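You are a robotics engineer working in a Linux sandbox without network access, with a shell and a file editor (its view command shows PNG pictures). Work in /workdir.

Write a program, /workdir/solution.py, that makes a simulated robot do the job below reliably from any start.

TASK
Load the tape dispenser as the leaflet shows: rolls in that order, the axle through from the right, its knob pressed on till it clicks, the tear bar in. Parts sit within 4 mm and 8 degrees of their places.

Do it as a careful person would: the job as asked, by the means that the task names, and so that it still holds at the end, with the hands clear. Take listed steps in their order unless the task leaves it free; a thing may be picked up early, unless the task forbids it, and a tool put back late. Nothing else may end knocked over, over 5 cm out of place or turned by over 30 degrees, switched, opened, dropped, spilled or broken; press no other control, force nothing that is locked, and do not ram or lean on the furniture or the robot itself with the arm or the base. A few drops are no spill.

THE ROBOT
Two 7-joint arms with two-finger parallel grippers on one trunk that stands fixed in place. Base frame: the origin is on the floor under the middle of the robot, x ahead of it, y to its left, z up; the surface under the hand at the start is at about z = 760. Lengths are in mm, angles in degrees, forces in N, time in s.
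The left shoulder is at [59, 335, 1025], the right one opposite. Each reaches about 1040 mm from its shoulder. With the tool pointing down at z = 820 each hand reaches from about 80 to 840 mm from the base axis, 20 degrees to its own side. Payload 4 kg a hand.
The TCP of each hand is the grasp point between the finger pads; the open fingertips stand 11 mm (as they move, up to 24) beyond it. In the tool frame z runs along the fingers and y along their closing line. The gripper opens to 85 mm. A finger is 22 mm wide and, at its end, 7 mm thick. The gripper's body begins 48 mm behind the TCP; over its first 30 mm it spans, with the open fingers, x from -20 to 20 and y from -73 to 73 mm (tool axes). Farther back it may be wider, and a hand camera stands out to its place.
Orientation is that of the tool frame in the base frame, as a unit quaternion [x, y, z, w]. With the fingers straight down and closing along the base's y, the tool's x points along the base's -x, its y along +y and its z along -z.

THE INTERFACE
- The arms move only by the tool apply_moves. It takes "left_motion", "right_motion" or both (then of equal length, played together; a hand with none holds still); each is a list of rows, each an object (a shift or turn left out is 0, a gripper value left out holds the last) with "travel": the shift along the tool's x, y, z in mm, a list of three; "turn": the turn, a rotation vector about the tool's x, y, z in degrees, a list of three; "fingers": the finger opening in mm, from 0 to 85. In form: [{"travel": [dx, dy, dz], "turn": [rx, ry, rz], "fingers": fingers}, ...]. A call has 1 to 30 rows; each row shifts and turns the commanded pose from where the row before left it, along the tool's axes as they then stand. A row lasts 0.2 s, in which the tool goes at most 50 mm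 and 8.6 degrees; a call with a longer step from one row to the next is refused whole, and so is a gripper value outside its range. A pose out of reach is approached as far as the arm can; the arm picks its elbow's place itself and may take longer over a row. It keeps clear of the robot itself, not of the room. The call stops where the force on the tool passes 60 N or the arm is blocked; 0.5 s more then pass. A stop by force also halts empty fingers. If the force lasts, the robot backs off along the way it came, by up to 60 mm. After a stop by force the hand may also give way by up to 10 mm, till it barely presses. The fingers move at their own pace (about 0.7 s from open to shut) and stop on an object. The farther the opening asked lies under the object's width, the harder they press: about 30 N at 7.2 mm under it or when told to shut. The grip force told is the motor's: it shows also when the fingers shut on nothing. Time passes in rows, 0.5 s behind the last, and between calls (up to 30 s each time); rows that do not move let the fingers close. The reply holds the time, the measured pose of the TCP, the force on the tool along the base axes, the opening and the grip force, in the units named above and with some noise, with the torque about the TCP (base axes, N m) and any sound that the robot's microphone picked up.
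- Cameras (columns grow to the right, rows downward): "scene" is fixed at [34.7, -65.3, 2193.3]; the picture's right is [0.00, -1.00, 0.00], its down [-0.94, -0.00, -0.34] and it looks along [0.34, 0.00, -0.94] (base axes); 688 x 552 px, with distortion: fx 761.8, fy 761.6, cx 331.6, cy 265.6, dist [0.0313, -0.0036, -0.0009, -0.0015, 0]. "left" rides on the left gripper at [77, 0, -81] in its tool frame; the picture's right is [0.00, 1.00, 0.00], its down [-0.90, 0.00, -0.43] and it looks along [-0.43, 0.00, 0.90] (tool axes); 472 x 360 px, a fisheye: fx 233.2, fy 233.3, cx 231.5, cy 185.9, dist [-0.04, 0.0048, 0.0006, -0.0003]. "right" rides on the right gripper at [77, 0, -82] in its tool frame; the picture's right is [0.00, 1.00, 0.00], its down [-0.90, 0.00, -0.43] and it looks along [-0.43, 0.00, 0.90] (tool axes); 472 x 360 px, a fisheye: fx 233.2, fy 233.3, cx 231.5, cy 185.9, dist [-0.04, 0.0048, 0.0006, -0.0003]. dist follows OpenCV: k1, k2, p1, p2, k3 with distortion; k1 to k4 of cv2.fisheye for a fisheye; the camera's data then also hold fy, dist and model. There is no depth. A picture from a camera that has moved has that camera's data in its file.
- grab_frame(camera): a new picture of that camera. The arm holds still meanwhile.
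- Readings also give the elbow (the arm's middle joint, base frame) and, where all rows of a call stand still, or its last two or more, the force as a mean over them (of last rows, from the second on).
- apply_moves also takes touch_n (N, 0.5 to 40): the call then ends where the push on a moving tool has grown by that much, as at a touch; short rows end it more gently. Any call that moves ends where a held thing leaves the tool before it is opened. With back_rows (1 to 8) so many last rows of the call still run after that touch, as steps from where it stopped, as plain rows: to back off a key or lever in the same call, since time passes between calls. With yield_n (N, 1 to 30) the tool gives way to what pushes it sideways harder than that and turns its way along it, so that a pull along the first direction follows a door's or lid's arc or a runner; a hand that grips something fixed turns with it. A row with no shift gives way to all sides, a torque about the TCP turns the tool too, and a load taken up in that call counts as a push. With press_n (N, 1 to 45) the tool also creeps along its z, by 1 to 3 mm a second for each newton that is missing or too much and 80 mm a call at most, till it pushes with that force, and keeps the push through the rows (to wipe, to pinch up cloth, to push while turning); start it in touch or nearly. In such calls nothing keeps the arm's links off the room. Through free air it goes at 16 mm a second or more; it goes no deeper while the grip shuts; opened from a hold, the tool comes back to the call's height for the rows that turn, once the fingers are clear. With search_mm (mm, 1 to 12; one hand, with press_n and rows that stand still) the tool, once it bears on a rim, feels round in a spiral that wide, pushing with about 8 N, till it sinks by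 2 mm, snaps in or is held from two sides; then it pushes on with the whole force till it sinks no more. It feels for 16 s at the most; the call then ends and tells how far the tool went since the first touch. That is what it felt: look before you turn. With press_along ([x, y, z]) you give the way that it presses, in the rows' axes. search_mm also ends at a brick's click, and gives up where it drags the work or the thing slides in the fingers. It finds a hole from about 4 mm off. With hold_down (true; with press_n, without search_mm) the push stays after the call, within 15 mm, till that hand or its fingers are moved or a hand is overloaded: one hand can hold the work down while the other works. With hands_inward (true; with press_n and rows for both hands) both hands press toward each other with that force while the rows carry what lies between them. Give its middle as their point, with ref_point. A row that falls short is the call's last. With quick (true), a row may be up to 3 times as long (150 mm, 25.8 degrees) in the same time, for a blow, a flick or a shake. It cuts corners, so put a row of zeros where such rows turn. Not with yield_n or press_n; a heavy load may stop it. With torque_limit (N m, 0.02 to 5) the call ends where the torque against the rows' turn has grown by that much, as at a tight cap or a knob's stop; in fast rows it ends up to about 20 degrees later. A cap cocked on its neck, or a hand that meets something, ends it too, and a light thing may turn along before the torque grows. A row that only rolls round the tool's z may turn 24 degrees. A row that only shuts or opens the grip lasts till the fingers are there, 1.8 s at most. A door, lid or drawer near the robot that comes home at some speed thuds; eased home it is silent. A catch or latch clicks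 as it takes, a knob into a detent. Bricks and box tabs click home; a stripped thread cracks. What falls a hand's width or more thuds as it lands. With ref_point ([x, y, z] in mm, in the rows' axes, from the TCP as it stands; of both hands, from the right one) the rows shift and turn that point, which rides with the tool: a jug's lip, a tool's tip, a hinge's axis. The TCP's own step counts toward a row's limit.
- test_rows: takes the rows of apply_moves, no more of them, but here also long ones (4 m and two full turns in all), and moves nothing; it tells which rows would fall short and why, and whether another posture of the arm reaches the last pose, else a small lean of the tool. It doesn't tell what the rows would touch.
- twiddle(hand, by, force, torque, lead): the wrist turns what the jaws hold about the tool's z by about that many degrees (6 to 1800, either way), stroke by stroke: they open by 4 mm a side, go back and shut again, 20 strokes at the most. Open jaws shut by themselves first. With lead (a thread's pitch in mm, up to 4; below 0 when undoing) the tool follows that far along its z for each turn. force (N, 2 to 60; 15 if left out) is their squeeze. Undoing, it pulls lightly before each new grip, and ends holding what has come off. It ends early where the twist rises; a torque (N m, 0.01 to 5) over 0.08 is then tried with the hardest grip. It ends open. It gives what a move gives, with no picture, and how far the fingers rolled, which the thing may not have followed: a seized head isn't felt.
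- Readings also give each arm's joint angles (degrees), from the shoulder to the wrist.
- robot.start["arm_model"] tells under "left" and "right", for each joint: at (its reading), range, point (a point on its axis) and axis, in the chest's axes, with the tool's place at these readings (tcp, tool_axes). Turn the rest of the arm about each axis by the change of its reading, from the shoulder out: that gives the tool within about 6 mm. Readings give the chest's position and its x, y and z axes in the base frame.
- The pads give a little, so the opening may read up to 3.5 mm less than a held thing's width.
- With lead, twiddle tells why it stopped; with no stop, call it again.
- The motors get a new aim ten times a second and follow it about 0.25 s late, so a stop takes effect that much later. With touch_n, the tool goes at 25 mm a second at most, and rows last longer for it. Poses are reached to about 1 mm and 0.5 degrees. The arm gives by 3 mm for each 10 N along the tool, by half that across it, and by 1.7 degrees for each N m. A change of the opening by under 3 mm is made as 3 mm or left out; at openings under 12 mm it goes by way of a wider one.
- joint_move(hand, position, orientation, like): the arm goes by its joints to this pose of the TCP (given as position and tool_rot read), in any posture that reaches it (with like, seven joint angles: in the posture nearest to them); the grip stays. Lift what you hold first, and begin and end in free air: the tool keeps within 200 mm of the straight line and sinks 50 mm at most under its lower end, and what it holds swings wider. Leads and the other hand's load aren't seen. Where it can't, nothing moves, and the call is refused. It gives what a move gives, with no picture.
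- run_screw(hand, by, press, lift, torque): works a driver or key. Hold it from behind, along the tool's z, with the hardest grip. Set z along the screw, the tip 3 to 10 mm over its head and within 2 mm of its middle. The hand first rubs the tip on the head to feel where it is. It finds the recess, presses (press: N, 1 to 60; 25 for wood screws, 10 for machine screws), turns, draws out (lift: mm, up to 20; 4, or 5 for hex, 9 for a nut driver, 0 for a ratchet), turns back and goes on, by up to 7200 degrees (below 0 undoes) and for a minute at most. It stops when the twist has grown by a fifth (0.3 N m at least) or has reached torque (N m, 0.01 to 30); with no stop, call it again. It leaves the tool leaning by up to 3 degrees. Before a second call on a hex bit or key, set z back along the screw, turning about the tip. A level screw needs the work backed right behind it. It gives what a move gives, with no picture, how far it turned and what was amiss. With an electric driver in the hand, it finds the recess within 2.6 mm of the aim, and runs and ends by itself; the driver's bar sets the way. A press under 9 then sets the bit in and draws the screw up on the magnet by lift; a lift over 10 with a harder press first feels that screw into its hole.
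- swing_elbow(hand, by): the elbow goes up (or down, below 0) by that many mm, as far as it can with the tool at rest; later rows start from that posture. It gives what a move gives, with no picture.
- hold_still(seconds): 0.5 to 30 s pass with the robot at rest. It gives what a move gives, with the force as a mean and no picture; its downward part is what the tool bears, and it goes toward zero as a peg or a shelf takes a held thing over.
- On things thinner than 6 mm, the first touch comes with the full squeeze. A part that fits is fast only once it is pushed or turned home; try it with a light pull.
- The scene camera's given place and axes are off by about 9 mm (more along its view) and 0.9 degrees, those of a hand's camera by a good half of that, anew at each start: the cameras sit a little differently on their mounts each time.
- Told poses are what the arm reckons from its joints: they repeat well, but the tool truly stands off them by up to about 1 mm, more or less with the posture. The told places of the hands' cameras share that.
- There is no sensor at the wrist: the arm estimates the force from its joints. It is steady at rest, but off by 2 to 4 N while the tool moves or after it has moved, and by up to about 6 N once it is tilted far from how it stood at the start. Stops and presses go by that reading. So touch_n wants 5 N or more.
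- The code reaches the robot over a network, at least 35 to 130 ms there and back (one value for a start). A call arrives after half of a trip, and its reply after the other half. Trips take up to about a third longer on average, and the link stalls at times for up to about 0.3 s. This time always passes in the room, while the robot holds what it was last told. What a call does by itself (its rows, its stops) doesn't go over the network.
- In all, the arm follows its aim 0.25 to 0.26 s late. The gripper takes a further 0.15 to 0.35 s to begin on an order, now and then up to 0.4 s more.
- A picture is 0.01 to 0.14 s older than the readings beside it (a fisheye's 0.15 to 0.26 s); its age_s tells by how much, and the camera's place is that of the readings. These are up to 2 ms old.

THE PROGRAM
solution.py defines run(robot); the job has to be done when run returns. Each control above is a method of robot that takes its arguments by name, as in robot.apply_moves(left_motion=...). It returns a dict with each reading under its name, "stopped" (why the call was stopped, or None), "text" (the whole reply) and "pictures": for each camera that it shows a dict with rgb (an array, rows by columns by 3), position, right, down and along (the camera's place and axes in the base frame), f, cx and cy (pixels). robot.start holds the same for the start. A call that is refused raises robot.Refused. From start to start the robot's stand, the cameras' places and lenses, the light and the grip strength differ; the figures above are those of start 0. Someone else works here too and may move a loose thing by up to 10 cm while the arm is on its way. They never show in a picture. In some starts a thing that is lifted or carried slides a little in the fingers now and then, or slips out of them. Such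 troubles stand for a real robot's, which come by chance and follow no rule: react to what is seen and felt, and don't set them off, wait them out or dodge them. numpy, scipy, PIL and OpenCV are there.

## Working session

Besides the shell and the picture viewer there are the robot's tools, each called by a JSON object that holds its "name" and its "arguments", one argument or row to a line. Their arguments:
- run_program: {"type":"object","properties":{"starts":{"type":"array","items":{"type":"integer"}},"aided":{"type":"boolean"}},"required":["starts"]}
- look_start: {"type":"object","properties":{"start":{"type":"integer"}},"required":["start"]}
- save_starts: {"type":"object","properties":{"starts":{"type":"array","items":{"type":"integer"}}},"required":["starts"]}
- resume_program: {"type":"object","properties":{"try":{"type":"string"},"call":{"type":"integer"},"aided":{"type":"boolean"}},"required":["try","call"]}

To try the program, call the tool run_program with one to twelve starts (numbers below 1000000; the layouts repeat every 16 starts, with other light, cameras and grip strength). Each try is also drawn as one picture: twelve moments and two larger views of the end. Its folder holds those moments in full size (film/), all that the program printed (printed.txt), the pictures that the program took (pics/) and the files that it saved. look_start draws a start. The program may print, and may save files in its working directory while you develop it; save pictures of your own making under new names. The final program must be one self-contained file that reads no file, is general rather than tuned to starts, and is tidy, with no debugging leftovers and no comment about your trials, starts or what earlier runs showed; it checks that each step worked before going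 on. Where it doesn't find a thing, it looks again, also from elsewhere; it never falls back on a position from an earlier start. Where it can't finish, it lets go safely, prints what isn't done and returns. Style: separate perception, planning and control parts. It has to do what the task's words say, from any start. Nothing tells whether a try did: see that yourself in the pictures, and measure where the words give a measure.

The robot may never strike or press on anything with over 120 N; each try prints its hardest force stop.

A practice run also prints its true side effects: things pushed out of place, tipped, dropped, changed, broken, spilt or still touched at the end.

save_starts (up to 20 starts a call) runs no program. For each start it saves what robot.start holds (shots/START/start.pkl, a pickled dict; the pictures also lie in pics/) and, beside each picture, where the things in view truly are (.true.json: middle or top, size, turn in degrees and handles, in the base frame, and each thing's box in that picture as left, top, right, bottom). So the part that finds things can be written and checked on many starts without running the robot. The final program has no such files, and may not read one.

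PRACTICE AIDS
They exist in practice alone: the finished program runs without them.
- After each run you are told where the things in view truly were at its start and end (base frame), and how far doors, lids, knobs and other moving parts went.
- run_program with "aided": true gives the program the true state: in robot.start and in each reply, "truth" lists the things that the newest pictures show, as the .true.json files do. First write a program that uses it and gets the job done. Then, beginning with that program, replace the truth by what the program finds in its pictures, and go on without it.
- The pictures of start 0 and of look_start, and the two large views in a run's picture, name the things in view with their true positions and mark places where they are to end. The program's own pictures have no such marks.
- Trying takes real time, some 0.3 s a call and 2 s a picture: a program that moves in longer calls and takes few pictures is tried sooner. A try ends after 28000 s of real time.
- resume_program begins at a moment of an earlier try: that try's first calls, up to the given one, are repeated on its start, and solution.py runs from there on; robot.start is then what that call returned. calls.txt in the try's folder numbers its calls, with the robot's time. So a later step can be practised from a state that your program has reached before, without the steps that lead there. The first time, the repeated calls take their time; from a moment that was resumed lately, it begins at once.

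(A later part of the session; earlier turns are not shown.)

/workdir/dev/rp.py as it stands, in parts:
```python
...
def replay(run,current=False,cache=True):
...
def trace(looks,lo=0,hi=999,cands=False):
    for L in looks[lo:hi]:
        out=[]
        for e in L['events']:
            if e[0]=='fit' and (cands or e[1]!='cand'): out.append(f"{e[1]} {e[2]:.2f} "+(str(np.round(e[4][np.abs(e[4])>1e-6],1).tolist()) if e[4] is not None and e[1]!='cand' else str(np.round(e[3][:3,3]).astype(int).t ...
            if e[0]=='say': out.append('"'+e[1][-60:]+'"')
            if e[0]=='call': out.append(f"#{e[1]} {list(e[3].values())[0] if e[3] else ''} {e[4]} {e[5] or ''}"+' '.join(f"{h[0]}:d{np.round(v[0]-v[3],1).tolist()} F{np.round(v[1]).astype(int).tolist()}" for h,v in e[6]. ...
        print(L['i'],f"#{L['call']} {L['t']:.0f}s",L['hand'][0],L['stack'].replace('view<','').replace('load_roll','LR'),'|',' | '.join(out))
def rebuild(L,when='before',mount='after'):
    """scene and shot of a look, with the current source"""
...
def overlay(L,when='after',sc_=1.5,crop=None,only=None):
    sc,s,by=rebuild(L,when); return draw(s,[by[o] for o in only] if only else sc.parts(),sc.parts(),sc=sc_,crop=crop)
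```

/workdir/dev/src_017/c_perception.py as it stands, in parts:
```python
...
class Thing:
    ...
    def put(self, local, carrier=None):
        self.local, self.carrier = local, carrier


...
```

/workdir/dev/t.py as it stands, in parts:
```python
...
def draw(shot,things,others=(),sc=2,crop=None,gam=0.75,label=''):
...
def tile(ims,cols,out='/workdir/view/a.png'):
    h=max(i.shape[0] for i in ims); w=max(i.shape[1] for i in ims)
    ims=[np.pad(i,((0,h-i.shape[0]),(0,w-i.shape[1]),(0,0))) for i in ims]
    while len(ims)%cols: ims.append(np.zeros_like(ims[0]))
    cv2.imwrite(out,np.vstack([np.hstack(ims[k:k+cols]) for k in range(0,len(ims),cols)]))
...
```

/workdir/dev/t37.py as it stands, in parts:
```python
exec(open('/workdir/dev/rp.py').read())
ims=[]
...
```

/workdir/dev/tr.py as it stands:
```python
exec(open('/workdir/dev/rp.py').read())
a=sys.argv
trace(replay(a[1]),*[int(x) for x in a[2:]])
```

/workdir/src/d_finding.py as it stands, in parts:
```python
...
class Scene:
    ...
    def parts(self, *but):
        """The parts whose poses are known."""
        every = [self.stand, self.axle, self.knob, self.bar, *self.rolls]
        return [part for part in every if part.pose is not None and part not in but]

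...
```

{"name": "run_program", "arguments": {
  "starts": [8,9,10,11,12,13,14,15]
}}

```text
start 8: the program ran to its end; ended at 311 s after 113 calls; force stops 0; side effects: none; picture: runs/018_start8/film.png
truly, at the start (base frame, mm): teal tape roll middle [723.0, 44.0, 794.0], turned 0.0 degrees; yellow tape roll middle [613.0, -52.0, 794.0], turned 0.0 degrees; purple tape roll middle [613.0, -4.0, 794.0], turned 0.0 degrees; red tape roll middle [613.0, 92.0, 794.0], turned 0.0 degrees; green tape roll middle [723.0, -4.0, 794.0], turned 0.0 degrees; orange tape roll middle [613.0, 44.0, 794.0], turned 0.0 degrees; blue tape roll middle [723.0, 92.0, 794.0], turned 0.0 degrees; wooden axle middle [613.0, -491.0, 796.0], turned 0.0 degrees; tear bar middle [600.0, -250.0, 783.0], turned -90.0 degrees; red axle knob middle [614.0, -110.0, 785.0], turned 180.0 degrees; black tape roll middle [614.0, 140.0, 794.0], turned 0.0 degrees; tape project board middle [675.0, -230.0, 776.0], turned -90.0 degrees; tape stand middle [707.0, -210.0, 799.0], turned -90.0 degrees; pink tape roll middle [724.0, 140.0, 794.0], turned 0.0 degrees
truly, at the end (base frame, mm): teal tape roll middle [721.0, -147.0, 808.0], turned -180.0 degrees; yellow tape roll middle [718.0, -169.0, 807.0], turned 1.0 degrees; purple tape roll middle [718.0, -189.0, 808.0], turned 0.0 degrees; red tape roll middle [643.0, -203.0, 794.0], turned -1.0 degrees; green tape roll middle [723.0, -4.0, 794.0], turned 0.0 degrees; orange tape roll middle [613.0, 44.0, 794.0], turned 0.0 degrees; blue tape roll middle [723.0, 92.0, 794.0], turned 0.0 degrees; wooden axle middle [613.0, -491.0, 796.0], turned 0.0 degrees; tear bar middle [600.0, -250.0, 783.0], turned -90.0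 degrees; red axle knob middle [614.0, -110.0, 785.0], turned 180.0 degrees
roll 4: DROPPED at row 8
roll 4: there is no room to grip the roll
roll 4: the roll is not where it was
roll 4: there is no room to grip the roll
roll 4: there is no room to grip the roll
roll 4: there is no room to grip the roll
roll 4: there is no room to grip the roll
roll 4: the roll is not where it was
Not done: roll 4, roll 5, roll 6, roll 7, the check of the rolls, the axle, the knob, the tear bar, the final check

start 9: the program ran to its end; ended at 218 s after 102 calls; force stops 0; side effects: none; picture: runs/018_start9/film.png
truly, at the start (base frame, mm): teal tape roll middle [623.0, 94.0, 794.0], turned 0.0 degrees; yellow tape roll middle [513.0, -2.0, 794.0], turned 0.0 degrees; purple tape roll middle [513.0, 46.0, 794.0], turned 0.0 degrees; red tape roll middle [514.0, 142.0, 794.0], turned 0.0 degrees; green tape roll middle [623.0, 46.0, 794.0], turned 0.0 degrees; orange tape roll middle [513.0, 94.0, 794.0], turned 0.0 degrees; blue tape roll middle [624.0, 142.0, 794.0], turned 0.0 degrees; wooden axle middle [513.0, -441.0, 796.0], turned 0.0 degrees; tear bar middle [500.0, -200.0, 783.0], turned -90.0 degrees; red axle knob middle [514.0, -60.0, 785.0], turned 180.0 degrees; tape stand middle [607.0, -160.0, 799.0], turned -90.0 degrees; tape project board middle [575.0, -180.0, 776.0], turned -90.0 degrees; black tape roll middle [514.0, 190.0, 794.0], turned 0.0 degrees; pink tape roll middle [624.0, 190.0, 794.0], turned 0.0 degrees; green marker middle [775.0, -190.0, 789.0], turned -179.0 degrees; cap of the green marker middle [776.0, -241.0, 790.0], turned -179.0 degrees
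truly, at the end (base frame, mm): teal tape roll middle [622.0, -98.0, 808.0], turned 0.0 degrees; yellow tape roll middle [531.0, -95.0, 793.0], turned -151.0 degrees; purple tape roll middle [513.0, 46.0, 794.0], turned 0.0 degrees; red tape roll middle [514.0, 142.0, 794.0], turned 0.0 degrees; green tape roll middle [623.0, 46.0, 794.0], turned 0.0 degrees; orange tape roll middle [514.0, 94.0, 794.0], turned 0.0 degrees; blue tape roll middle [624.0, 142.0, 794.0], turned 0.0 degrees; wooden axle middle [513.0, -441.0, 796.0], turned 0.0 degrees; tear bar middle [500.0, -200.0, 783.0], turned -90.0 degrees; red axle knob middle [514.0, -60.0, 785.0], turned 180.0 degrees; black tape roll middle [514.0, 190.0, 794.0], turned 0.0 degrees; tape project board middle [575.0, -180.0, 776.0], turned -90.0 degrees
roll 1: DROPPED at row 0
roll 2: DROPPED at row 5
roll 2: the fingers have missed the roll
roll 2: the fingers have missed the roll
roll 2: the fingers have missed the roll
roll 2: the fingers have missed the roll
roll 2: the fingers have missed the roll
roll 2: the fingers have missed the roll
roll 2: the fingers have missed the roll
Not done: roll 2, roll 3, roll 4, roll 5, roll 6, roll 7, the check of the rolls, the axle, the knob, the tear bar, the final check

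start 10: the program ran to its end; ended at 527 s after 267 calls; force stops 0; side effects: none; picture: runs/018_start10/film.png
truly, at the start (base frame, mm): teal tape roll middle [723.0, 194.0, 794.0], turned 0.0 degrees; yellow tape roll middle [613.0, 98.0, 794.0], turned 0.0 degrees; purple tape roll middle [613.0, 146.0, 794.0], turned 0.0 degrees; red tape roll middle [613.0, 242.0, 794.0], turned 0.0 degrees; green tape roll middle [723.0, 146.0, 794.0], turned 0.0 degrees; orange tape roll middle [613.0, 194.0, 794.0], turned 0.0 degrees; blue tape roll middle [723.0, 242.0, 794.0], turned 0.0 degrees; wooden axle middle [613.0, -340.0, 796.0], turned 0.0 degrees; tear bar middle [600.0, -100.0, 783.0], turned -90.0 degrees; red axle knob middle [614.0, 40.0, 785.0], turned 180.0 degrees; black tape roll middle [613.0, 290.0, 794.0], turned 0.0 degrees; pink tape roll middle [723.0, 290.0, 794.0], turned 0.0 degrees; tape project board middle [675.0, -80.0, 776.0], turned -90.0 degrees; tape stand middle [707.0, -60.0, 799.0], turned -90.0 degrees; tape dispenser leaflet middle [882.0, 300.0, 893.0], turned -90.0 degrees
truly, at the end (base frame, mm): teal tape roll middle [721.0, 3.0, 808.0], turned 1.0 degrees; yellow tape roll middle [720.0, -18.0, 808.0], turned -1.0 degrees; purple tape roll middle [722.0, -39.0, 808.0], turned 0.0 degrees; red tape roll middle [722.0, -60.0, 808.0], turned 0.0 degrees; green tape roll middle [722.0, -81.0, 807.0], turned 1.0 degrees; orange tape roll middle [718.0, -101.0, 808.0], turned 0.0 degrees; blue tape roll middle [801.0, -80.0, 773.0], turned 140.0 degrees; wooden axle middle [613.0, -340.0, 796.0], turned 0.0 degrees; tear bar middle [600.0, -100.0, 783.0], turned -90.0 degrees; red axle knob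 middle [614.0, 40.0, 785.0], turned 180.0 degrees; black tape roll middle [613.0, 290.0, 794.0], turned 0.0 degrees
roll 2: DROPPED at row 0
roll 7: DROPPED at row 8
roll 7: the roll is not found again
roll 7: the roll is not found again
roll 7: the roll is not found again
roll 7: the roll is not found again
roll 7: the roll is not found again
roll 7: the roll is not found again
roll 7: the roll is not found again
Not done: roll 7, the check of the rolls, the axle, the knob, the tear bar, the final check

start 11: the program ran to its end; ended at 439 s after 227 calls; force stops 0; side effects: none; picture: runs/018_start11/film.png
truly, at the start (base frame, mm): teal tape roll middle [723.0, 94.0, 794.0], turned 0.0 degrees; yellow tape roll middle [613.0, -2.0, 794.0], turned 0.0 degrees; purple tape roll middle [613.0, 46.0, 794.0], turned 0.0 degrees; red tape roll middle [613.0, 142.0, 794.0], turned 0.0 degrees; green tape roll middle [723.0, 46.0, 794.0], turned 0.0 degrees; orange tape roll middle [613.0, 94.0, 794.0], turned 0.0 degrees; blue tape roll middle [723.0, 142.0, 794.0], turned 0.0 degrees; wooden axle middle [613.0, -440.0, 796.0], turned 0.0 degrees; tear bar middle [600.0, -200.0, 783.0], turned -90.0 degrees; red axle knob middle [614.0, -60.0, 785.0], turned 180.0 degrees; black tape roll middle [613.0, 190.0, 794.0], turned 0.0 degrees; pink tape roll middle [723.0, 190.0, 794.0], turned 0.0 degrees; tape project board middle [675.0, -180.0, 776.0], turned -90.0 degrees; tape stand middle [707.0, -160.0, 799.0], turned -90.0 degrees; tape dispenser leaflet middle [882.0, 200.0, 893.0], turned -90.0 degrees
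truly, at the end (base frame, mm): teal tape roll middle [721.0, -97.0, 808.0], turned 0.0 degrees; yellow tape roll middle [719.0, -117.0, 807.0], turned 0.0 degrees; purple tape roll middle [722.0, -138.0, 808.0], turned 0.0 degrees; red tape roll middle [721.0, -159.0, 808.0], turned 180.0 degrees; green tape roll middle [719.0, -181.0, 808.0], turned 180.0 degrees; orange tape roll middle [723.0, -202.0, 808.0], turned 180.0 degrees; blue tape roll middle [722.0, -221.0, 808.0], turned 179.0 degrees; wooden axle middle [721.0, -165.0, 807.0], turned 180.0 degrees; tear bar middle [675.0, -158.0, 811.0], turned -90.0 degrees; red axle knob middle [721.0, -51.0, 807.0], turned 180.0 degrees; black tape roll middle [613.0, 190.0, 794.0], turned 0.0 degrees
roll 1: DROPPED at row 7
roll 5: DROPPED at row 3
the axle: DROPPED at row 7
The dispenser is loaded.

start 12: the program ran to its end; ended at 469 s after 228 calls; force stops 0; side effects: none; picture: runs/018_start12/film.png
truly, at the start (base frame, mm): teal tape roll middle [623.0, 94.0, 794.0], turned 0.0 degrees; yellow tape roll middle [513.0, -2.0, 794.0], turned 0.0 degrees; purple tape roll middle [513.0, 46.0, 794.0], turned 0.0 degrees; red tape roll middle [514.0, 142.0, 794.0], turned 0.0 degrees; green tape roll middle [623.0, 46.0, 794.0], turned 0.0 degrees; orange tape roll middle [513.0, 94.0, 794.0], turned 0.0 degrees; blue tape roll middle [624.0, 142.0, 794.0], turned 0.0 degrees; wooden axle middle [513.0, -441.0, 796.0], turned 0.0 degrees; tear bar middle [500.0, -200.0, 783.0], turned -90.0 degrees; red axle knob middle [514.0, -60.0, 785.0], turned 180.0 degrees; black tape roll middle [514.0, 190.0, 794.0], turned 0.0 degrees; tape stand middle [607.0, -160.0, 799.0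], turned -90.0 degrees; tape project board middle [575.0, -180.0, 776.0], turned -90.0 degrees; pink tape roll middle [624.0, 190.0, 794.0], turned 0.0 degrees; tape dispenser leaflet middle [782.0, 200.0, 893.0], turned -90.0 degrees; green marker middle [775.0, -190.0, 789.0], turned -179.0 degrees
truly, at the end (base frame, mm): teal tape roll middle [619.0, -97.0, 807.0], turned 0.0 degrees; yellow tape roll middle [619.0, -119.0, 808.0], turned 0.0 degrees; purple tape roll middle [620.0, -139.0, 808.0], turned 0.0 degrees; red tape roll middle [621.0, -160.0, 808.0], turned 180.0 degrees; green tape roll middle [620.0, -181.0, 808.0], turned 180.0 degrees; orange tape roll middle [621.0, -202.0, 808.0], turned -179.0 degrees; blue tape roll middle [620.0, -223.0, 808.0], turned 180.0 degrees; wooden axle middle [619.0, -166.0, 807.0], turned 0.0 degrees; tear bar middle [500.0, -200.0, 783.0], turned -90.0 degrees; red axle knob middle [746.0, -167.0, 777.0], turned 105.0 degrees; black tape roll middle [514.0, 190.0, 794.0], turned 0.0 degrees
roll 3: DROPPED at row 0
roll 5: DROPPED at row 7
the knob: DROPPED at row 5
the knob: the fingers have missed the knob
the knob: the fingers have missed the knob
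the knob: the fingers have missed the knob
the knob: the fingers have missed the knob
the knob: the left arm does not reach
the knob: the fingers have missed the knob
the knob: the right arm does not reach
Not done: the knob, the tear bar, the final check

start 13: the program ran to its end; ended at 434 s after 247 calls; force stops 0; side effects: none; picture: runs/018_start13/film.png
truly, at the start (base frame, mm): teal tape roll middle [723.0, 194.0, 794.0], turned 0.0 degrees; yellow tape roll middle [613.0, 98.0, 794.0], turned 0.0 degrees; purple tape roll middle [613.0, 146.0, 794.0], turned 0.0 degrees; red tape roll middle [613.0, 242.0, 794.0], turned 0.0 degrees; green tape roll middle [723.0, 146.0, 794.0], turned 0.0 degrees; orange tape roll middle [613.0, 194.0, 794.0], turned 0.0 degrees; blue tape roll middle [723.0, 242.0, 794.0], turned 0.0 degrees; wooden axle middle [613.0, -340.0, 796.0], turned 0.0 degrees; tear bar middle [600.0, -100.0, 783.0], turned -90.0 degrees; red axle knob middle [614.0, 40.0, 785.0], turned 180.0 degrees; black tape roll middle [613.0, 290.0, 794.0], turned 0.0 degrees; pink tape roll middle [723.0, 290.0, 794.0], turned 0.0 degrees; tape dispenser leaflet middle [882.0, 300.0, 893.0], turned -90.0 degrees; tape project board middle [675.0, -80.0, 776.0], turned -90.0 degrees; tape stand middle [707.0, -60.0, 799.0], turned -90.0 degrees
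truly, at the end (base frame, mm): teal tape roll middle [719.0, 2.0, 808.0], turned 0.0 degrees; yellow tape roll middle [722.0, -18.0, 808.0], turned 0.0 degrees; purple tape roll middle [719.0, -38.0, 808.0], turned 1.0 degrees; red tape roll middle [719.0, -60.0, 807.0], turned 0.0 degrees; green tape roll middle [721.0, -81.0, 808.0], turned 1.0 degrees; orange tape roll middle [719.0, -101.0, 807.0], turned 0.0 degrees; blue tape roll middle [719.0, -123.0, 807.0], turned 0.0 degrees; wooden axle middle [721.0, -67.0, 807.0], turned 0.0 degrees; tear bar middle [600.0, -113.0, 783.0], turned -90.0 degrees; red axle knob middle [720.0, 47.0, 807.0], turned -180.0 degrees; black tape roll middle [614.0, 290.0, 794.0], turned 0.0 degrees
roll 1: DROPPED at row 7
roll 7: DROPPED at row 11
the axle: DROPPED at row 8
the tear bar: the tear bar is not seen in the fingers
the tear bar: the tear bar is not seen in the fingers
the tear bar: the tear bar is not seen in the fingers
the tear bar: the tear bar is not seen in the fingers
the tear bar: the tear bar is not seen in the fingers
the tear bar: the tear bar is not seen in the fingers
the tear bar: the tear bar is not seen in the fingers
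the tear bar: the tear bar is not seen in the fingers
Not done: the tear bar, the final check

start 14: the program ran to its end; ended at 422 s after 210 calls; force stops 0; side effects: none; picture: runs/018_start14/film.png
truly, at the start (base frame, mm): teal tape roll middle [723.0, 94.0, 794.0], turned 0.0 degrees; yellow tape roll middle [613.0, -2.0, 794.0], turned 0.0 degrees; purple tape roll middle [613.0, 46.0, 794.0], turned 0.0 degrees; red tape roll middle [614.0, 142.0, 794.0], turned 0.0 degrees; green tape roll middle [723.0, 46.0, 794.0], turned 0.0 degrees; orange tape roll middle [613.0, 94.0, 794.0], turned 0.0 degrees; blue tape roll middle [724.0, 142.0, 794.0], turned 0.0 degrees; wooden axle middle [613.0, -441.0, 796.0], turned 0.0 degrees; tear bar middle [600.0, -200.0, 783.0], turned -90.0 degrees; red axle knob middle [614.0, -60.0, 785.0], turned 180.0 degrees; black tape roll middle [614.0, 190.0, 794.0], turned 0.0 degrees; pink tape roll middle [724.0, 190.0, 794.0], turned 0.0 degrees; tape dispenser leaflet middle [882.0, 200.0, 893.0], turned -90.0 degrees; tape project board middle [675.0, -180.0, 776.0], turned -90.0 degrees
truly, at the end (base frame, mm): teal tape roll middle [718.0, -95.0, 808.0], turned -179.0 degrees; yellow tape roll middle [718.0, -117.0, 807.0], turned 0.0 degrees; purple tape roll middle [721.0, -137.0, 808.0], turned 0.0 degrees; red tape roll middle [722.0, -158.0, 808.0], turned 180.0 degrees; green tape roll middle [720.0, -179.0, 808.0], turned -180.0 degrees; orange tape roll middle [719.0, -201.0, 808.0], turned -180.0 degrees; blue tape roll middle [722.0, -221.0, 808.0], turned -180.0 degrees; wooden axle middle [844.0, -210.0, 774.0], turned 176.0 degrees; tear bar middle [600.0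, -200.0, 783.0], turned -90.0 degrees; red axle knob middle [714.0, -268.0, 785.0], turned -174.0 degrees; black tape roll middle [614.0, 190.0, 794.0], turned 0.0 degrees
truly, parts that move: tuck flap of the marker box turns from 0 (shut) to 90 (open) degrees: 94 at the start, 94 to 94 on the way, 94 at the end
roll 1: DROPPED at row 3
roll 3: DROPPED at row 4
roll 6: DROPPED at row 3
the axle: DROPPED at row 9
the axle: the axle is not seen in its place
the axle: the axle's head is not seen
the axle: the axle's head is not seen
the axle: the axle's head is not seen
the axle: the axle's head is not seen
the axle: the axle's head is not seen
the axle: the axle's head is not seen
Not done: the axle, the knob, the tear bar, the final check

start 15: the program ran to its end; ended at 198 s after 73 calls; force stops 0; side effects: none; picture: runs/018_start15/film.png
truly, at the start (base frame, mm): teal tape roll middle [723.0, 94.0, 794.0], turned 0.0 degrees; yellow tape roll middle [613.0, -2.0, 794.0], turned 0.0 degrees; purple tape roll middle [613.0, 46.0, 794.0], turned 0.0 degrees; red tape roll middle [614.0, 142.0, 794.0], turned 0.0 degrees; green tape roll middle [723.0, 46.0, 794.0], turned 0.0 degrees; orange tape roll middle [613.0, 94.0, 794.0], turned 0.0 degrees; blue tape roll middle [724.0, 142.0, 794.0], turned 0.0 degrees; wooden axle middle [613.0, -441.0, 796.0], turned 0.0 degrees; tear bar middle [600.0, -200.0, 783.0], turned -90.0 degrees; red axle knob middle [614.0, -60.0, 785.0], turned 180.0 degrees; black tape roll middle [614.0, 190.0, 794.0], turned 0.0 degrees; pink tape roll middle [724.0, 190.0, 794.0], turned 0.0 degrees; tape project board middle [675.0, -180.0, 776.0], turned -90.0 degrees; tape stand middle [707.0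, -160.0, 799.0], turned -90.0 degrees; tape dispenser leaflet middle [882.0, 200.0, 893.0], turned -90.0 degrees
truly, at the end (base frame, mm): teal tape roll middle [759.0, -122.0, 789.0], turned 126.0 degrees; yellow tape roll middle [613.0, -2.0, 794.0], turned 0.0 degrees; purple tape roll middle [613.0, 46.0, 794.0], turned 0.0 degrees; red tape roll middle [614.0, 142.0, 794.0], turned 0.0 degrees; green tape roll middle [723.0, 46.0, 794.0], turned 0.0 degrees; orange tape roll middle [613.0, 94.0, 794.0], turned 0.0 degrees; blue tape roll middle [724.0, 142.0, 794.0], turned 0.0 degrees; wooden axle middle [613.0, -441.0, 796.0], turned 0.0 degrees; tear bar middle [600.0, -200.0, 783.0], turned -90.0 degrees; red axle knob middle [614.0, -60.0, 785.0], turned 180.0 degrees; black tape roll middle [614.0, 190.0, 794.0], turned 0.0 degrees
roll 1: DROPPED at row 6
roll 1: the right arm does not reach
roll 1: the right arm does not reach
roll 1: the right arm does not reach
roll 1: there is no room to grip the roll
roll 1: the right arm does not reach
roll 1: the right arm does not reach
roll 1: the right arm does not reach
Not done: roll 1, roll 2, roll 3, roll 4, roll 5, roll 6, roll 7, the check of the rolls, the axle, the knob, the tear bar, the final check
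```

```bash
cd /workdir && cat > dev/all.sh <<'E'
#!/bin/sh
cd /workdir; ls -d runs/$1_start* | xargs -n1 basename | xargs -P2 -I{} sh -c 'python3 dev/tr.py {} > runs/{}/trace.txt 2>&1'
E
chmod +x dev/all.sh; time dev/all.sh 018; for k in 8 9 15; do echo == $k; awk '/DROPPED/{n=NR} {l[NR]=$0} END{for(i=n+1;i<=NR && i<n+11;i++) print l[i]}' runs/018_start$k/trace.txt | sed 's/<pick<pick<fetch//' | cut -c1-200; done
```

```text
== 8
20 #68 137s r view_board<recover<LR | roll4 0.76 [618, -110, 771]
21 #70 143s r examine<recover<LR | 
22 #72 147s r examine<recover<LR | roll4 0.49 [620, -109, 770] | "roll 4: there is no room to grip the roll"
23 #74 160s r view_board<recover<LR | roll4 0.73 [618, -109, 773]
24 #76 169s r examine<recover<LR | 
25 #78 172s r examine<recover<LR | roll4 0.49 [620, -109, 771]
26 #80 182s r aim_at<LR | roll4 0.30 [-0.4, 2.6, -3.3] | "roll 4: the roll is not where it was"
27 #82 185s r view_board<recover<LR | roll4 0.76 [619, -111, 775]
28 #84 195s r examine<recover<LR | 
29 #86 198s r examine<recover<LR | roll4 0.49 [619, -108, 767] | "roll 4: there is no room to grip the roll"
== 9
18 #58 124s r view_board<recover<LR | roll7 0.65 [522, -100, 791]
19 #60 130s r examine<recover<LR | 
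20 #62 133s r examine<recover<LR | roll7 0.63 [522, -100, 793]
21 #64 137s r aim_at<LR | roll7 0.73 [1.1, 0.0, 0.1] | #66 8 stopped in row 9 (right hand): the force on the tool changed r:d[-0.4, 0.4, 4.0] F[-1, 1, 2] | "roll 2: the fingers have missed the roll"
22 #70 150s l aim_at<LR | roll7 0.76 [-1.0, 0.2, -0.2] | #72 8  l:d[1.0, -0.7, 3.9] F[-1, 0, 6] | "roll 2: the fingers have missed the roll"
23 #76 164s r aim_at<LR | roll7 0.69 [0.5, -1.3, -1.2] | #78 8 stopped in row 9 (right hand): the force on the tool changed r:d[0.3, 0.3, 4.1] F[0, 2, 1] | "roll 2: the fingers have missed the roll"
24 #82 176s l aim_at<LR | roll7 0.64 [0.4, 0.9, -1.1] | #84 8  l:d[-3.1, -0.7, 0.7] F[-6, 0, 0] | "roll 2: the fingers have missed the roll"
25 #87 186s l aim_at<LR | roll7 0.68 [1.6, -1.7, 0.5] | #89 8  l:d[0.9, 0.4, 4.0] F[-2, 0, 6] | "roll 2: the fingers have missed the roll"
26 #93 201s r aim_at<LR | roll7 0.73 [1.9, 2.7, 1.5] | #95 8 stopped in row 6 (right hand): the force on the tool changed r:d[-5.7, -5.0, 18.4] F[-1, 1, 0] | "roll 2: the fingers have missed the roll"
27 #98 212s r aim_at<LR | roll7 0.66 [5.3, -1.2, -0.2] | #100 8 stopped in row 6 (right hand): the force on the tool changed r:d[-8.4, -4.0, 19.8] F[0, 0, 0] | "roll 2: the fingers have missed the rol
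== 15
11 #35 91s r view_board<recover<LR | roll0 0.73 [759, -123, 792]
12 #37 96s r examine<recover<LR | 
13 #39 99s r examine<recover<LR | roll0 0.70 [759, -122, 790] | #42 right   | "roll 1: the right arm does not reach" | #46 right   | "roll 1: the right arm does not reach" | #50 right   | "roll 1: the
14 #56 150s r view_board<recover<LR | roll0 0.69 [758, -123, 792]
15 #58 155s r examine<recover<LR | 
16 #60 158s r examine<recover<LR | roll0 0.64 [759, -122, 787] | #63 right   | "roll 1: the right arm does not reach" | #67 right   | "roll 1: the right arm does not reach" | #71 right   | "roll 1: th
real	3m37.362s
user	5m46.934s
sys	0m9.096s
```

```bash
cd /workdir && python3 - <<'E'
exec(open('/workdir/dev/rp.py').read())
def last(run,word):
    Ls=replay(run); n=max([L['i'] for L in Ls if any(e[0]=='say' and 'DROPPED' in e[1] for e in L['events'])]); return Ls,n
ims=[]
for run,offs in (('018_start8',(1,3)),('018_start9',(2,4)),('018_start15',(1,3)),('018_start10',(1,2)),('018_start12',(2,4)),('018_start14',(1,2))):
    Ls,n=last(run,''); ims+=[overlay(Ls[n+o],sc_=0.82) for o in offs]
tile(ims,4)
E
for k in 12 13 14; do echo == $k; awk '/DROPPED/{n=NR} {l[NR]=$0} END{for(i=n+1;i<=NR && i<n+15;i++) print l[i]}' runs/018_start$k/trace.txt | sed 's/<pick<pick<fetch//; s/stopped in row.*changed//' | cut -c1-200; done
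```

```text
== 12
51 #181 358s r view_board<recover<press_knob | knob 0.84 [757, -170, 761]
52 #183 362s r examine<recover<press_knob | 
53 #185 365s r examine<recover<press_knob | knob 0.61 [745, -166, 775]
54 #188 376s l aim_at<press_knob | knob 0.67 [-0.5, -0.8, -1.2] | #190 8   l:d[-0.2, 20.3, 31.4] F[0, 2, 1] | "the knob: the fingers have missed the knob"
55 #194 389s r aim_at<press_knob | knob 0.57 [-1.4, 0.4, -1.1] | #196 8  r:d[2.9, 2.0, 31.2] F[0, 0, 3] | "the knob: the fingers have missed the knob" | #200 right  
56 #202 404s r aim_at<press_knob | knob 0.65 [3.5, -0.2, 3.9] | #204 8  r:d[2.1, -0.3, 26.7] F[-1, 0, 3] | "the knob: the fingers have missed the knob"
57 #208 419s l aim_at<press_knob | knob 0.69 [-3.5, 0.2, -3.0] | #210 8   l:d[0.7, 13.2, 18.0] F[-2, 3, 0] | "the knob: the fingers have missed the knob" | #215 left   | "the knob: the left arm does n
58 #219 450s r aim_at<press_knob | knob 0.57 [-0.3, 0.2, -0.9] | #221 8  r:d[2.1, 0.1, 11.7] F[-1, -2, 2] | "the knob: the fingers have missed the knob" | #226 right   | "the knob: the right arm does 
== 13
47 #152 277s r view_board<recover<thread_axle<insert_axle | axle 0.53 [702, -273, 785]
48 #154 283s r examine<recover<thread_axle<insert_axle | 
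49 #156 286s r examine<recover<thread_axle<insert_axle | axle 0.64 [702, -272, 785]
50 #158 288s r aim_at<thread_axle<insert_axle | axle 0.67 [0.1, -0.4, 0.3] | #160 8  r:d[0.2, 0.5, -0.0] F[0, 0, 0]
51 #163 296s r look_at_held<hover<thread_axle<insert_axle | axle 0.62 [0.0, 1.3, 0.1, -4.2, 0.0, 1.1] | axle 0.72 [-0.0, -1.1, -2.2, -0.8, -0.0, 0.9] | stand 0.67 [1.1, 0.2, 0.0]
52 #166 304s l sight_axle<thread_axle<insert_axle | axle 0.25 [720, -380, 807] | #170 10  r:d[0.0, -64.4, -1.2] F[0, 0, -1] | #171 10  r:d[-0.3, -3.4, -1.0] F[-1, -7, 2]
53 #174 324s r astray<confirm<insert_axle | stand 0.76 [-0.1, 0.7, 0.1] | axle 0.61 [-0.1]
54 #177 331s r view_board<hunt<press_knob | knob 0.76 [614, 39, 785]
55 #180 338s l aim_at<press_knob | knob 0.79 [-1.3, 1.2, 0.5] | #182 8  l:d[-0.2, 0.7, -0.7] F[2, 1, 0]
56 #185 345s l look_at_held<hover<press_knob | stand 0.81 [-1.1, 0.3, 0.2]
57 #187 347s l look_at_held<press_knob | knob 0.77 [-1.2] | knob 0.76 [-1.1, 0.3, 3.4]
58 #189 352s r aim_at<hold_head<press_knob | stand 0.71 [1.1, -0.5, -0.2] | axle 0.64 [-0.1] | #191 8  r:d[0.1, -0.3, -0.5] F[0, 0, 1]
59 #194 358s l look_at_held<hover<press_knob | stand 0.81 [-1.4, -0.2, 0.2] | #197 20  snapl:d[1.4, -0.5, -0.2] F[-5, 21, 2] r:d[1.5, -0.8, 1.5] F[-2, -17, 1] | #198 1  l:d[-1.1, 0.8, 0.3] F[1, 1, -3]
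60 #201 370s l astray<confirm<press_knob | stand 0.86 [0.5, 0.1, 0.0] | knob 0.63 [0.2]
== 14
50 #170 348s r view_board<recover<thread_axle<insert_axle | axle 0.45 [613, -62, 786]
51 #172 353s r examine<recover<thread_axle<insert_axle | 
52 #174 356s r examine<recover<thread_axle<insert_axle | axle 0.44 [613, -61, 786]
53 #176 359s r aim_at<thread_axle<insert_axle | axle 0.55 [0.2, 0.3, 0.5] | #178 8  r:d[-0.2, 0.1, 0.9] F[2, 2, -3]
54 #181 370s r look_at_held<hover<thread_axle<insert_axle | axle 0.38 [0.0, 1.6, -0.1, 3.8, -0.0, 1.7] | axle 0.46 [0.0, -4.2, -5.5, -1.2, 0.0, -0.3] | stand 0.67 [0.9, -0.5, -0.4]
55 #184 379s l sight_axle<thread_axle<insert_axle | axle 0.11 [720, -478, 809] | #188 10  r:d[0.2, -64.7, 1.3] F[0, 1, -3] | #189 10  r:d[-0.1, -3.7, 0.7] F[-1, -4, -1]
56 #192 400s r astray<confirm<insert_axle | stand 0.71 [-0.3, 2.3, 0.1] | axle 0.14 [8.0]
57 #194 403s r view_stand<astray<confirm<insert_axle | stand 0.68 [0.1, 0.2, 0.0] | axle 0.08 [-6.2]
58 #196 405s r view_stand<astray<confirm<insert_axle | stand 0.77 [0.4, -0.2, 0.1] | axle 0.16 [-5.0] | "the axle: the axle is not seen in its place"
59 #199 412s r aim_at<hold_head<insert_axle | stand 0.70 [-0.1, -0.1, -0.1] | axle 0.13 [10.7] | "the axle: the axle's head is not seen"
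60 #201 413s r aim_at<hold_head<insert_axle | stand 0.71 [0.1, 0.4, -0.2] | axle 0.12 [8.7] | "the axle: the axle's head is not seen"
61 #203 414s r aim_at<hold_head<insert_axle | stand 0.70 [0.1, -0.3, 0.0] | axle 0.12 [11.7] | "the axle: the axle's head is not seen"
62 #205 416s r aim_at<hold_head<insert_axle | stand 0.69 [-0.4, -0.2, 0.1] | axle 0.12 [10.6] | "the axle: the axle's head is not seen"
63 #207 417s r aim_at<hold_head<insert_axle | stand 0.71 [0.5, -0.0, -0.1] | axle 0.17 [8.1] | "the axle: the axle's head is not seen"
```

View /workdir/view/a.png

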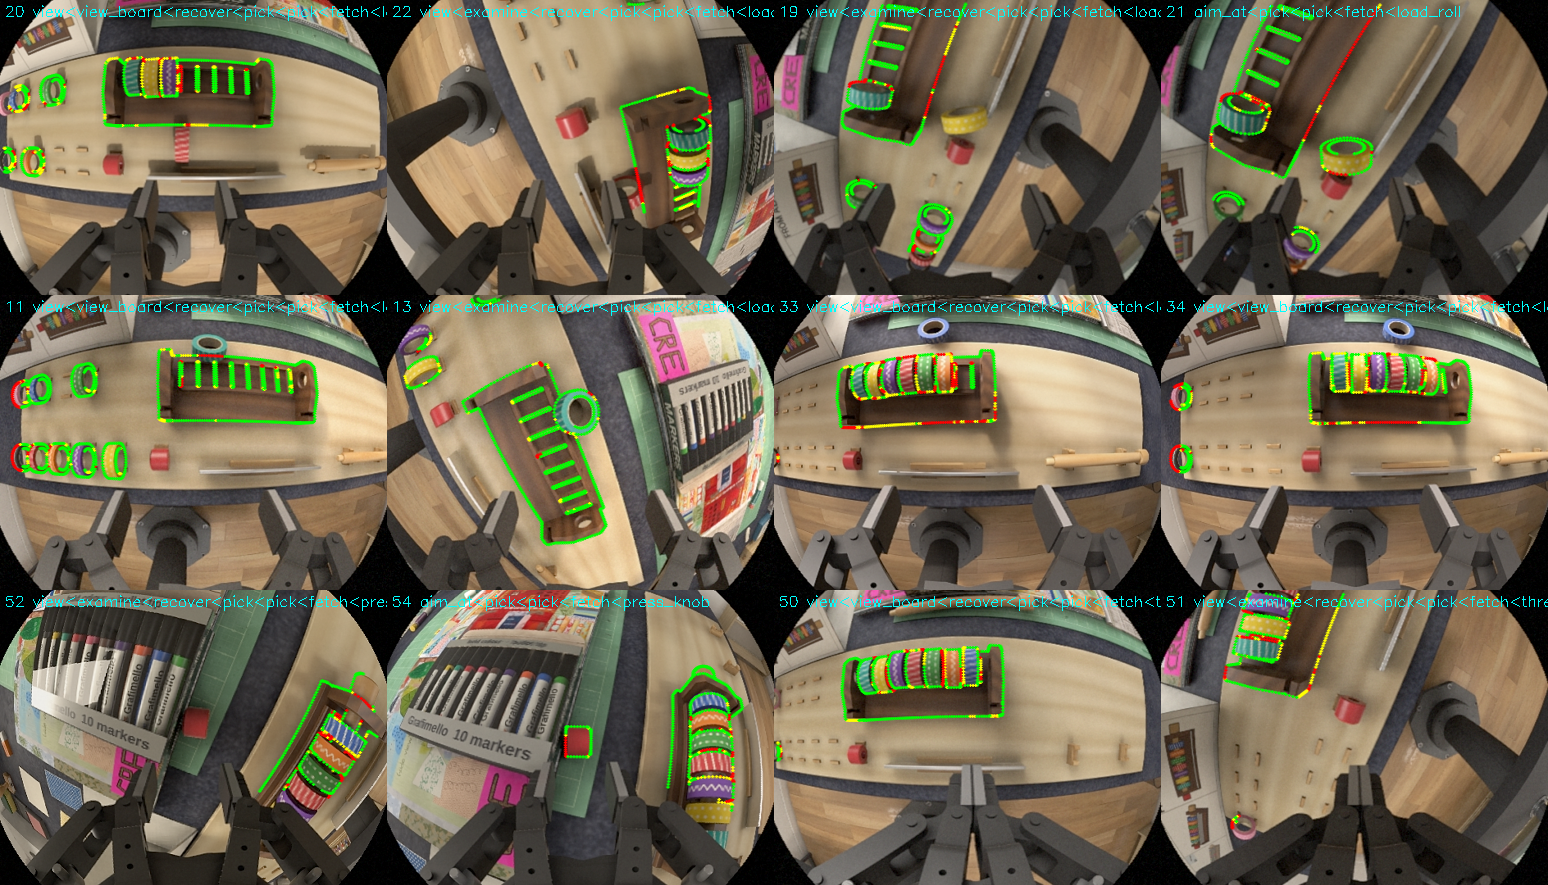

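```bash
cd /workdir && tail -16 runs/018_start13/trace.txt | sed 's/<pick<pick<fetch//; s/stopped in row.*changed//' | cut -c1-200
```

```text
58 #189 352s r aim_at<hold_head<press_knob | stand 0.71 [1.1, -0.5, -0.2] | axle 0.64 [-0.1] | #191 8  r:d[0.1, -0.3, -0.5] F[0, 0, 1]
59 #194 358s l look_at_held<hover<press_knob | stand 0.81 [-1.4, -0.2, 0.2] | #197 20  snapl:d[1.4, -0.5, -0.2] F[-5, 21, 2] r:d[1.5, -0.8, 1.5] F[-2, -17, 1] | #198 1  l:d[-1.1, 0.8, 0.3] F[1, 1, -3]
60 #201 370s l astray<confirm<press_knob | stand 0.86 [0.5, 0.1, 0.0] | knob 0.63 [0.2]
61 #204 377s r view_board<hunt<insert_bar | tear bar 0.46 [603, -20, 783] | tear bar 0.46 [603, -20, 783]
62 #206 381s r view_board<hunt<insert_bar | tear bar 0.57 [602, -152, 783]
63 #208 385s r aim_at<insert_bar | tear bar 0.53 [-0.4, 4.9, -0.2] | #210 8  r:d[-0.3, -0.1, -0.4] F[0, 0, 0]
64 #213 391s r look_at_held<hover<insert_bar | tear bar 0.31 [0.6, 0.0, 0.3] | "the tear bar: the tear bar is not seen in the fingers"
65 #215 393s r look_at_held<hover<insert_bar | tear bar 0.31 [0.5, -0.6, 0.2] | "the tear bar: the tear bar is not seen in the fingers"
66 #217 394s r look_at_held<hover<insert_bar | tear bar 0.31 [0.5, 0.2, 0.2] | "the tear bar: the tear bar is not seen in the fingers" | #219 6  r:d[-1.1, 0.8, 0.6] F[-3, -1, 3]
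67 #222 401s r aim_at<insert_bar | tear bar 0.54 [-0.3, 5.1, 0.1] | #224 8  r:d[-0.3, 0.6, -0.0] F[0, 0, 0]
68 #227 408s r look_at_held<hover<insert_bar | tear bar 0.32 [0.5, -1.1, 0.2] | "the tear bar: the tear bar is not seen in the fingers"
69 #229 409s r look_at_held<hover<insert_bar | tear bar 0.31 [0.5, -0.3, 0.2] | "the tear bar: the tear bar is not seen in the fingers" | #231 6  r:d[-0.9, -0.4, -0.2] F[-2, -1, 1]
70 #234 416s r aim_at<insert_bar | tear bar 0.55 [-0.5, 4.8, 0.1] | #236 8  r:d[-1.0, 0.6, 0.1] F[0, 0, 0]
71 #239 423s r look_at_held<hover<insert_bar | tear bar 0.32 [0.4, -0.0, 0.1] | "the tear bar: the tear bar is not seen in the fingers"
72 #241 424s r look_at_held<hover<insert_bar | tear bar 0.32 [0.4, -0.9, 0.1] | "the tear bar: the tear bar is not seen in the fingers"
73 #243 425s r look_at_held<hover<insert_bar | tear bar 0.33 [0.4, -0.6, 0.2] | "the tear bar: the tear bar is not seen in the fingers" | #245 6  r:d[-1.0, 0.8, 0.1] F[-3, 2, 2] | "Not done: the tear 
```

```bash
cd /workdir && python3 - <<'E'
exec(open('/workdir/dev/rp.py').read())
ims=[]
for run,idx in (('018_start13',(61,62,63,64)),('017_start4',(63,64))):
    Ls=replay(run)
    for i in idx:
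        L=Ls[i]; sc,s,by=rebuild(L); e=[e for e in L['events'] if e[0]=='fit' and e[1]=='tear bar'][0]; sc.bar.put(e[3])
        ims.append(draw(s,[sc.bar],sc.parts(),sc=1.1))
tile(ims,3)
E
```

```text
(no output)
```

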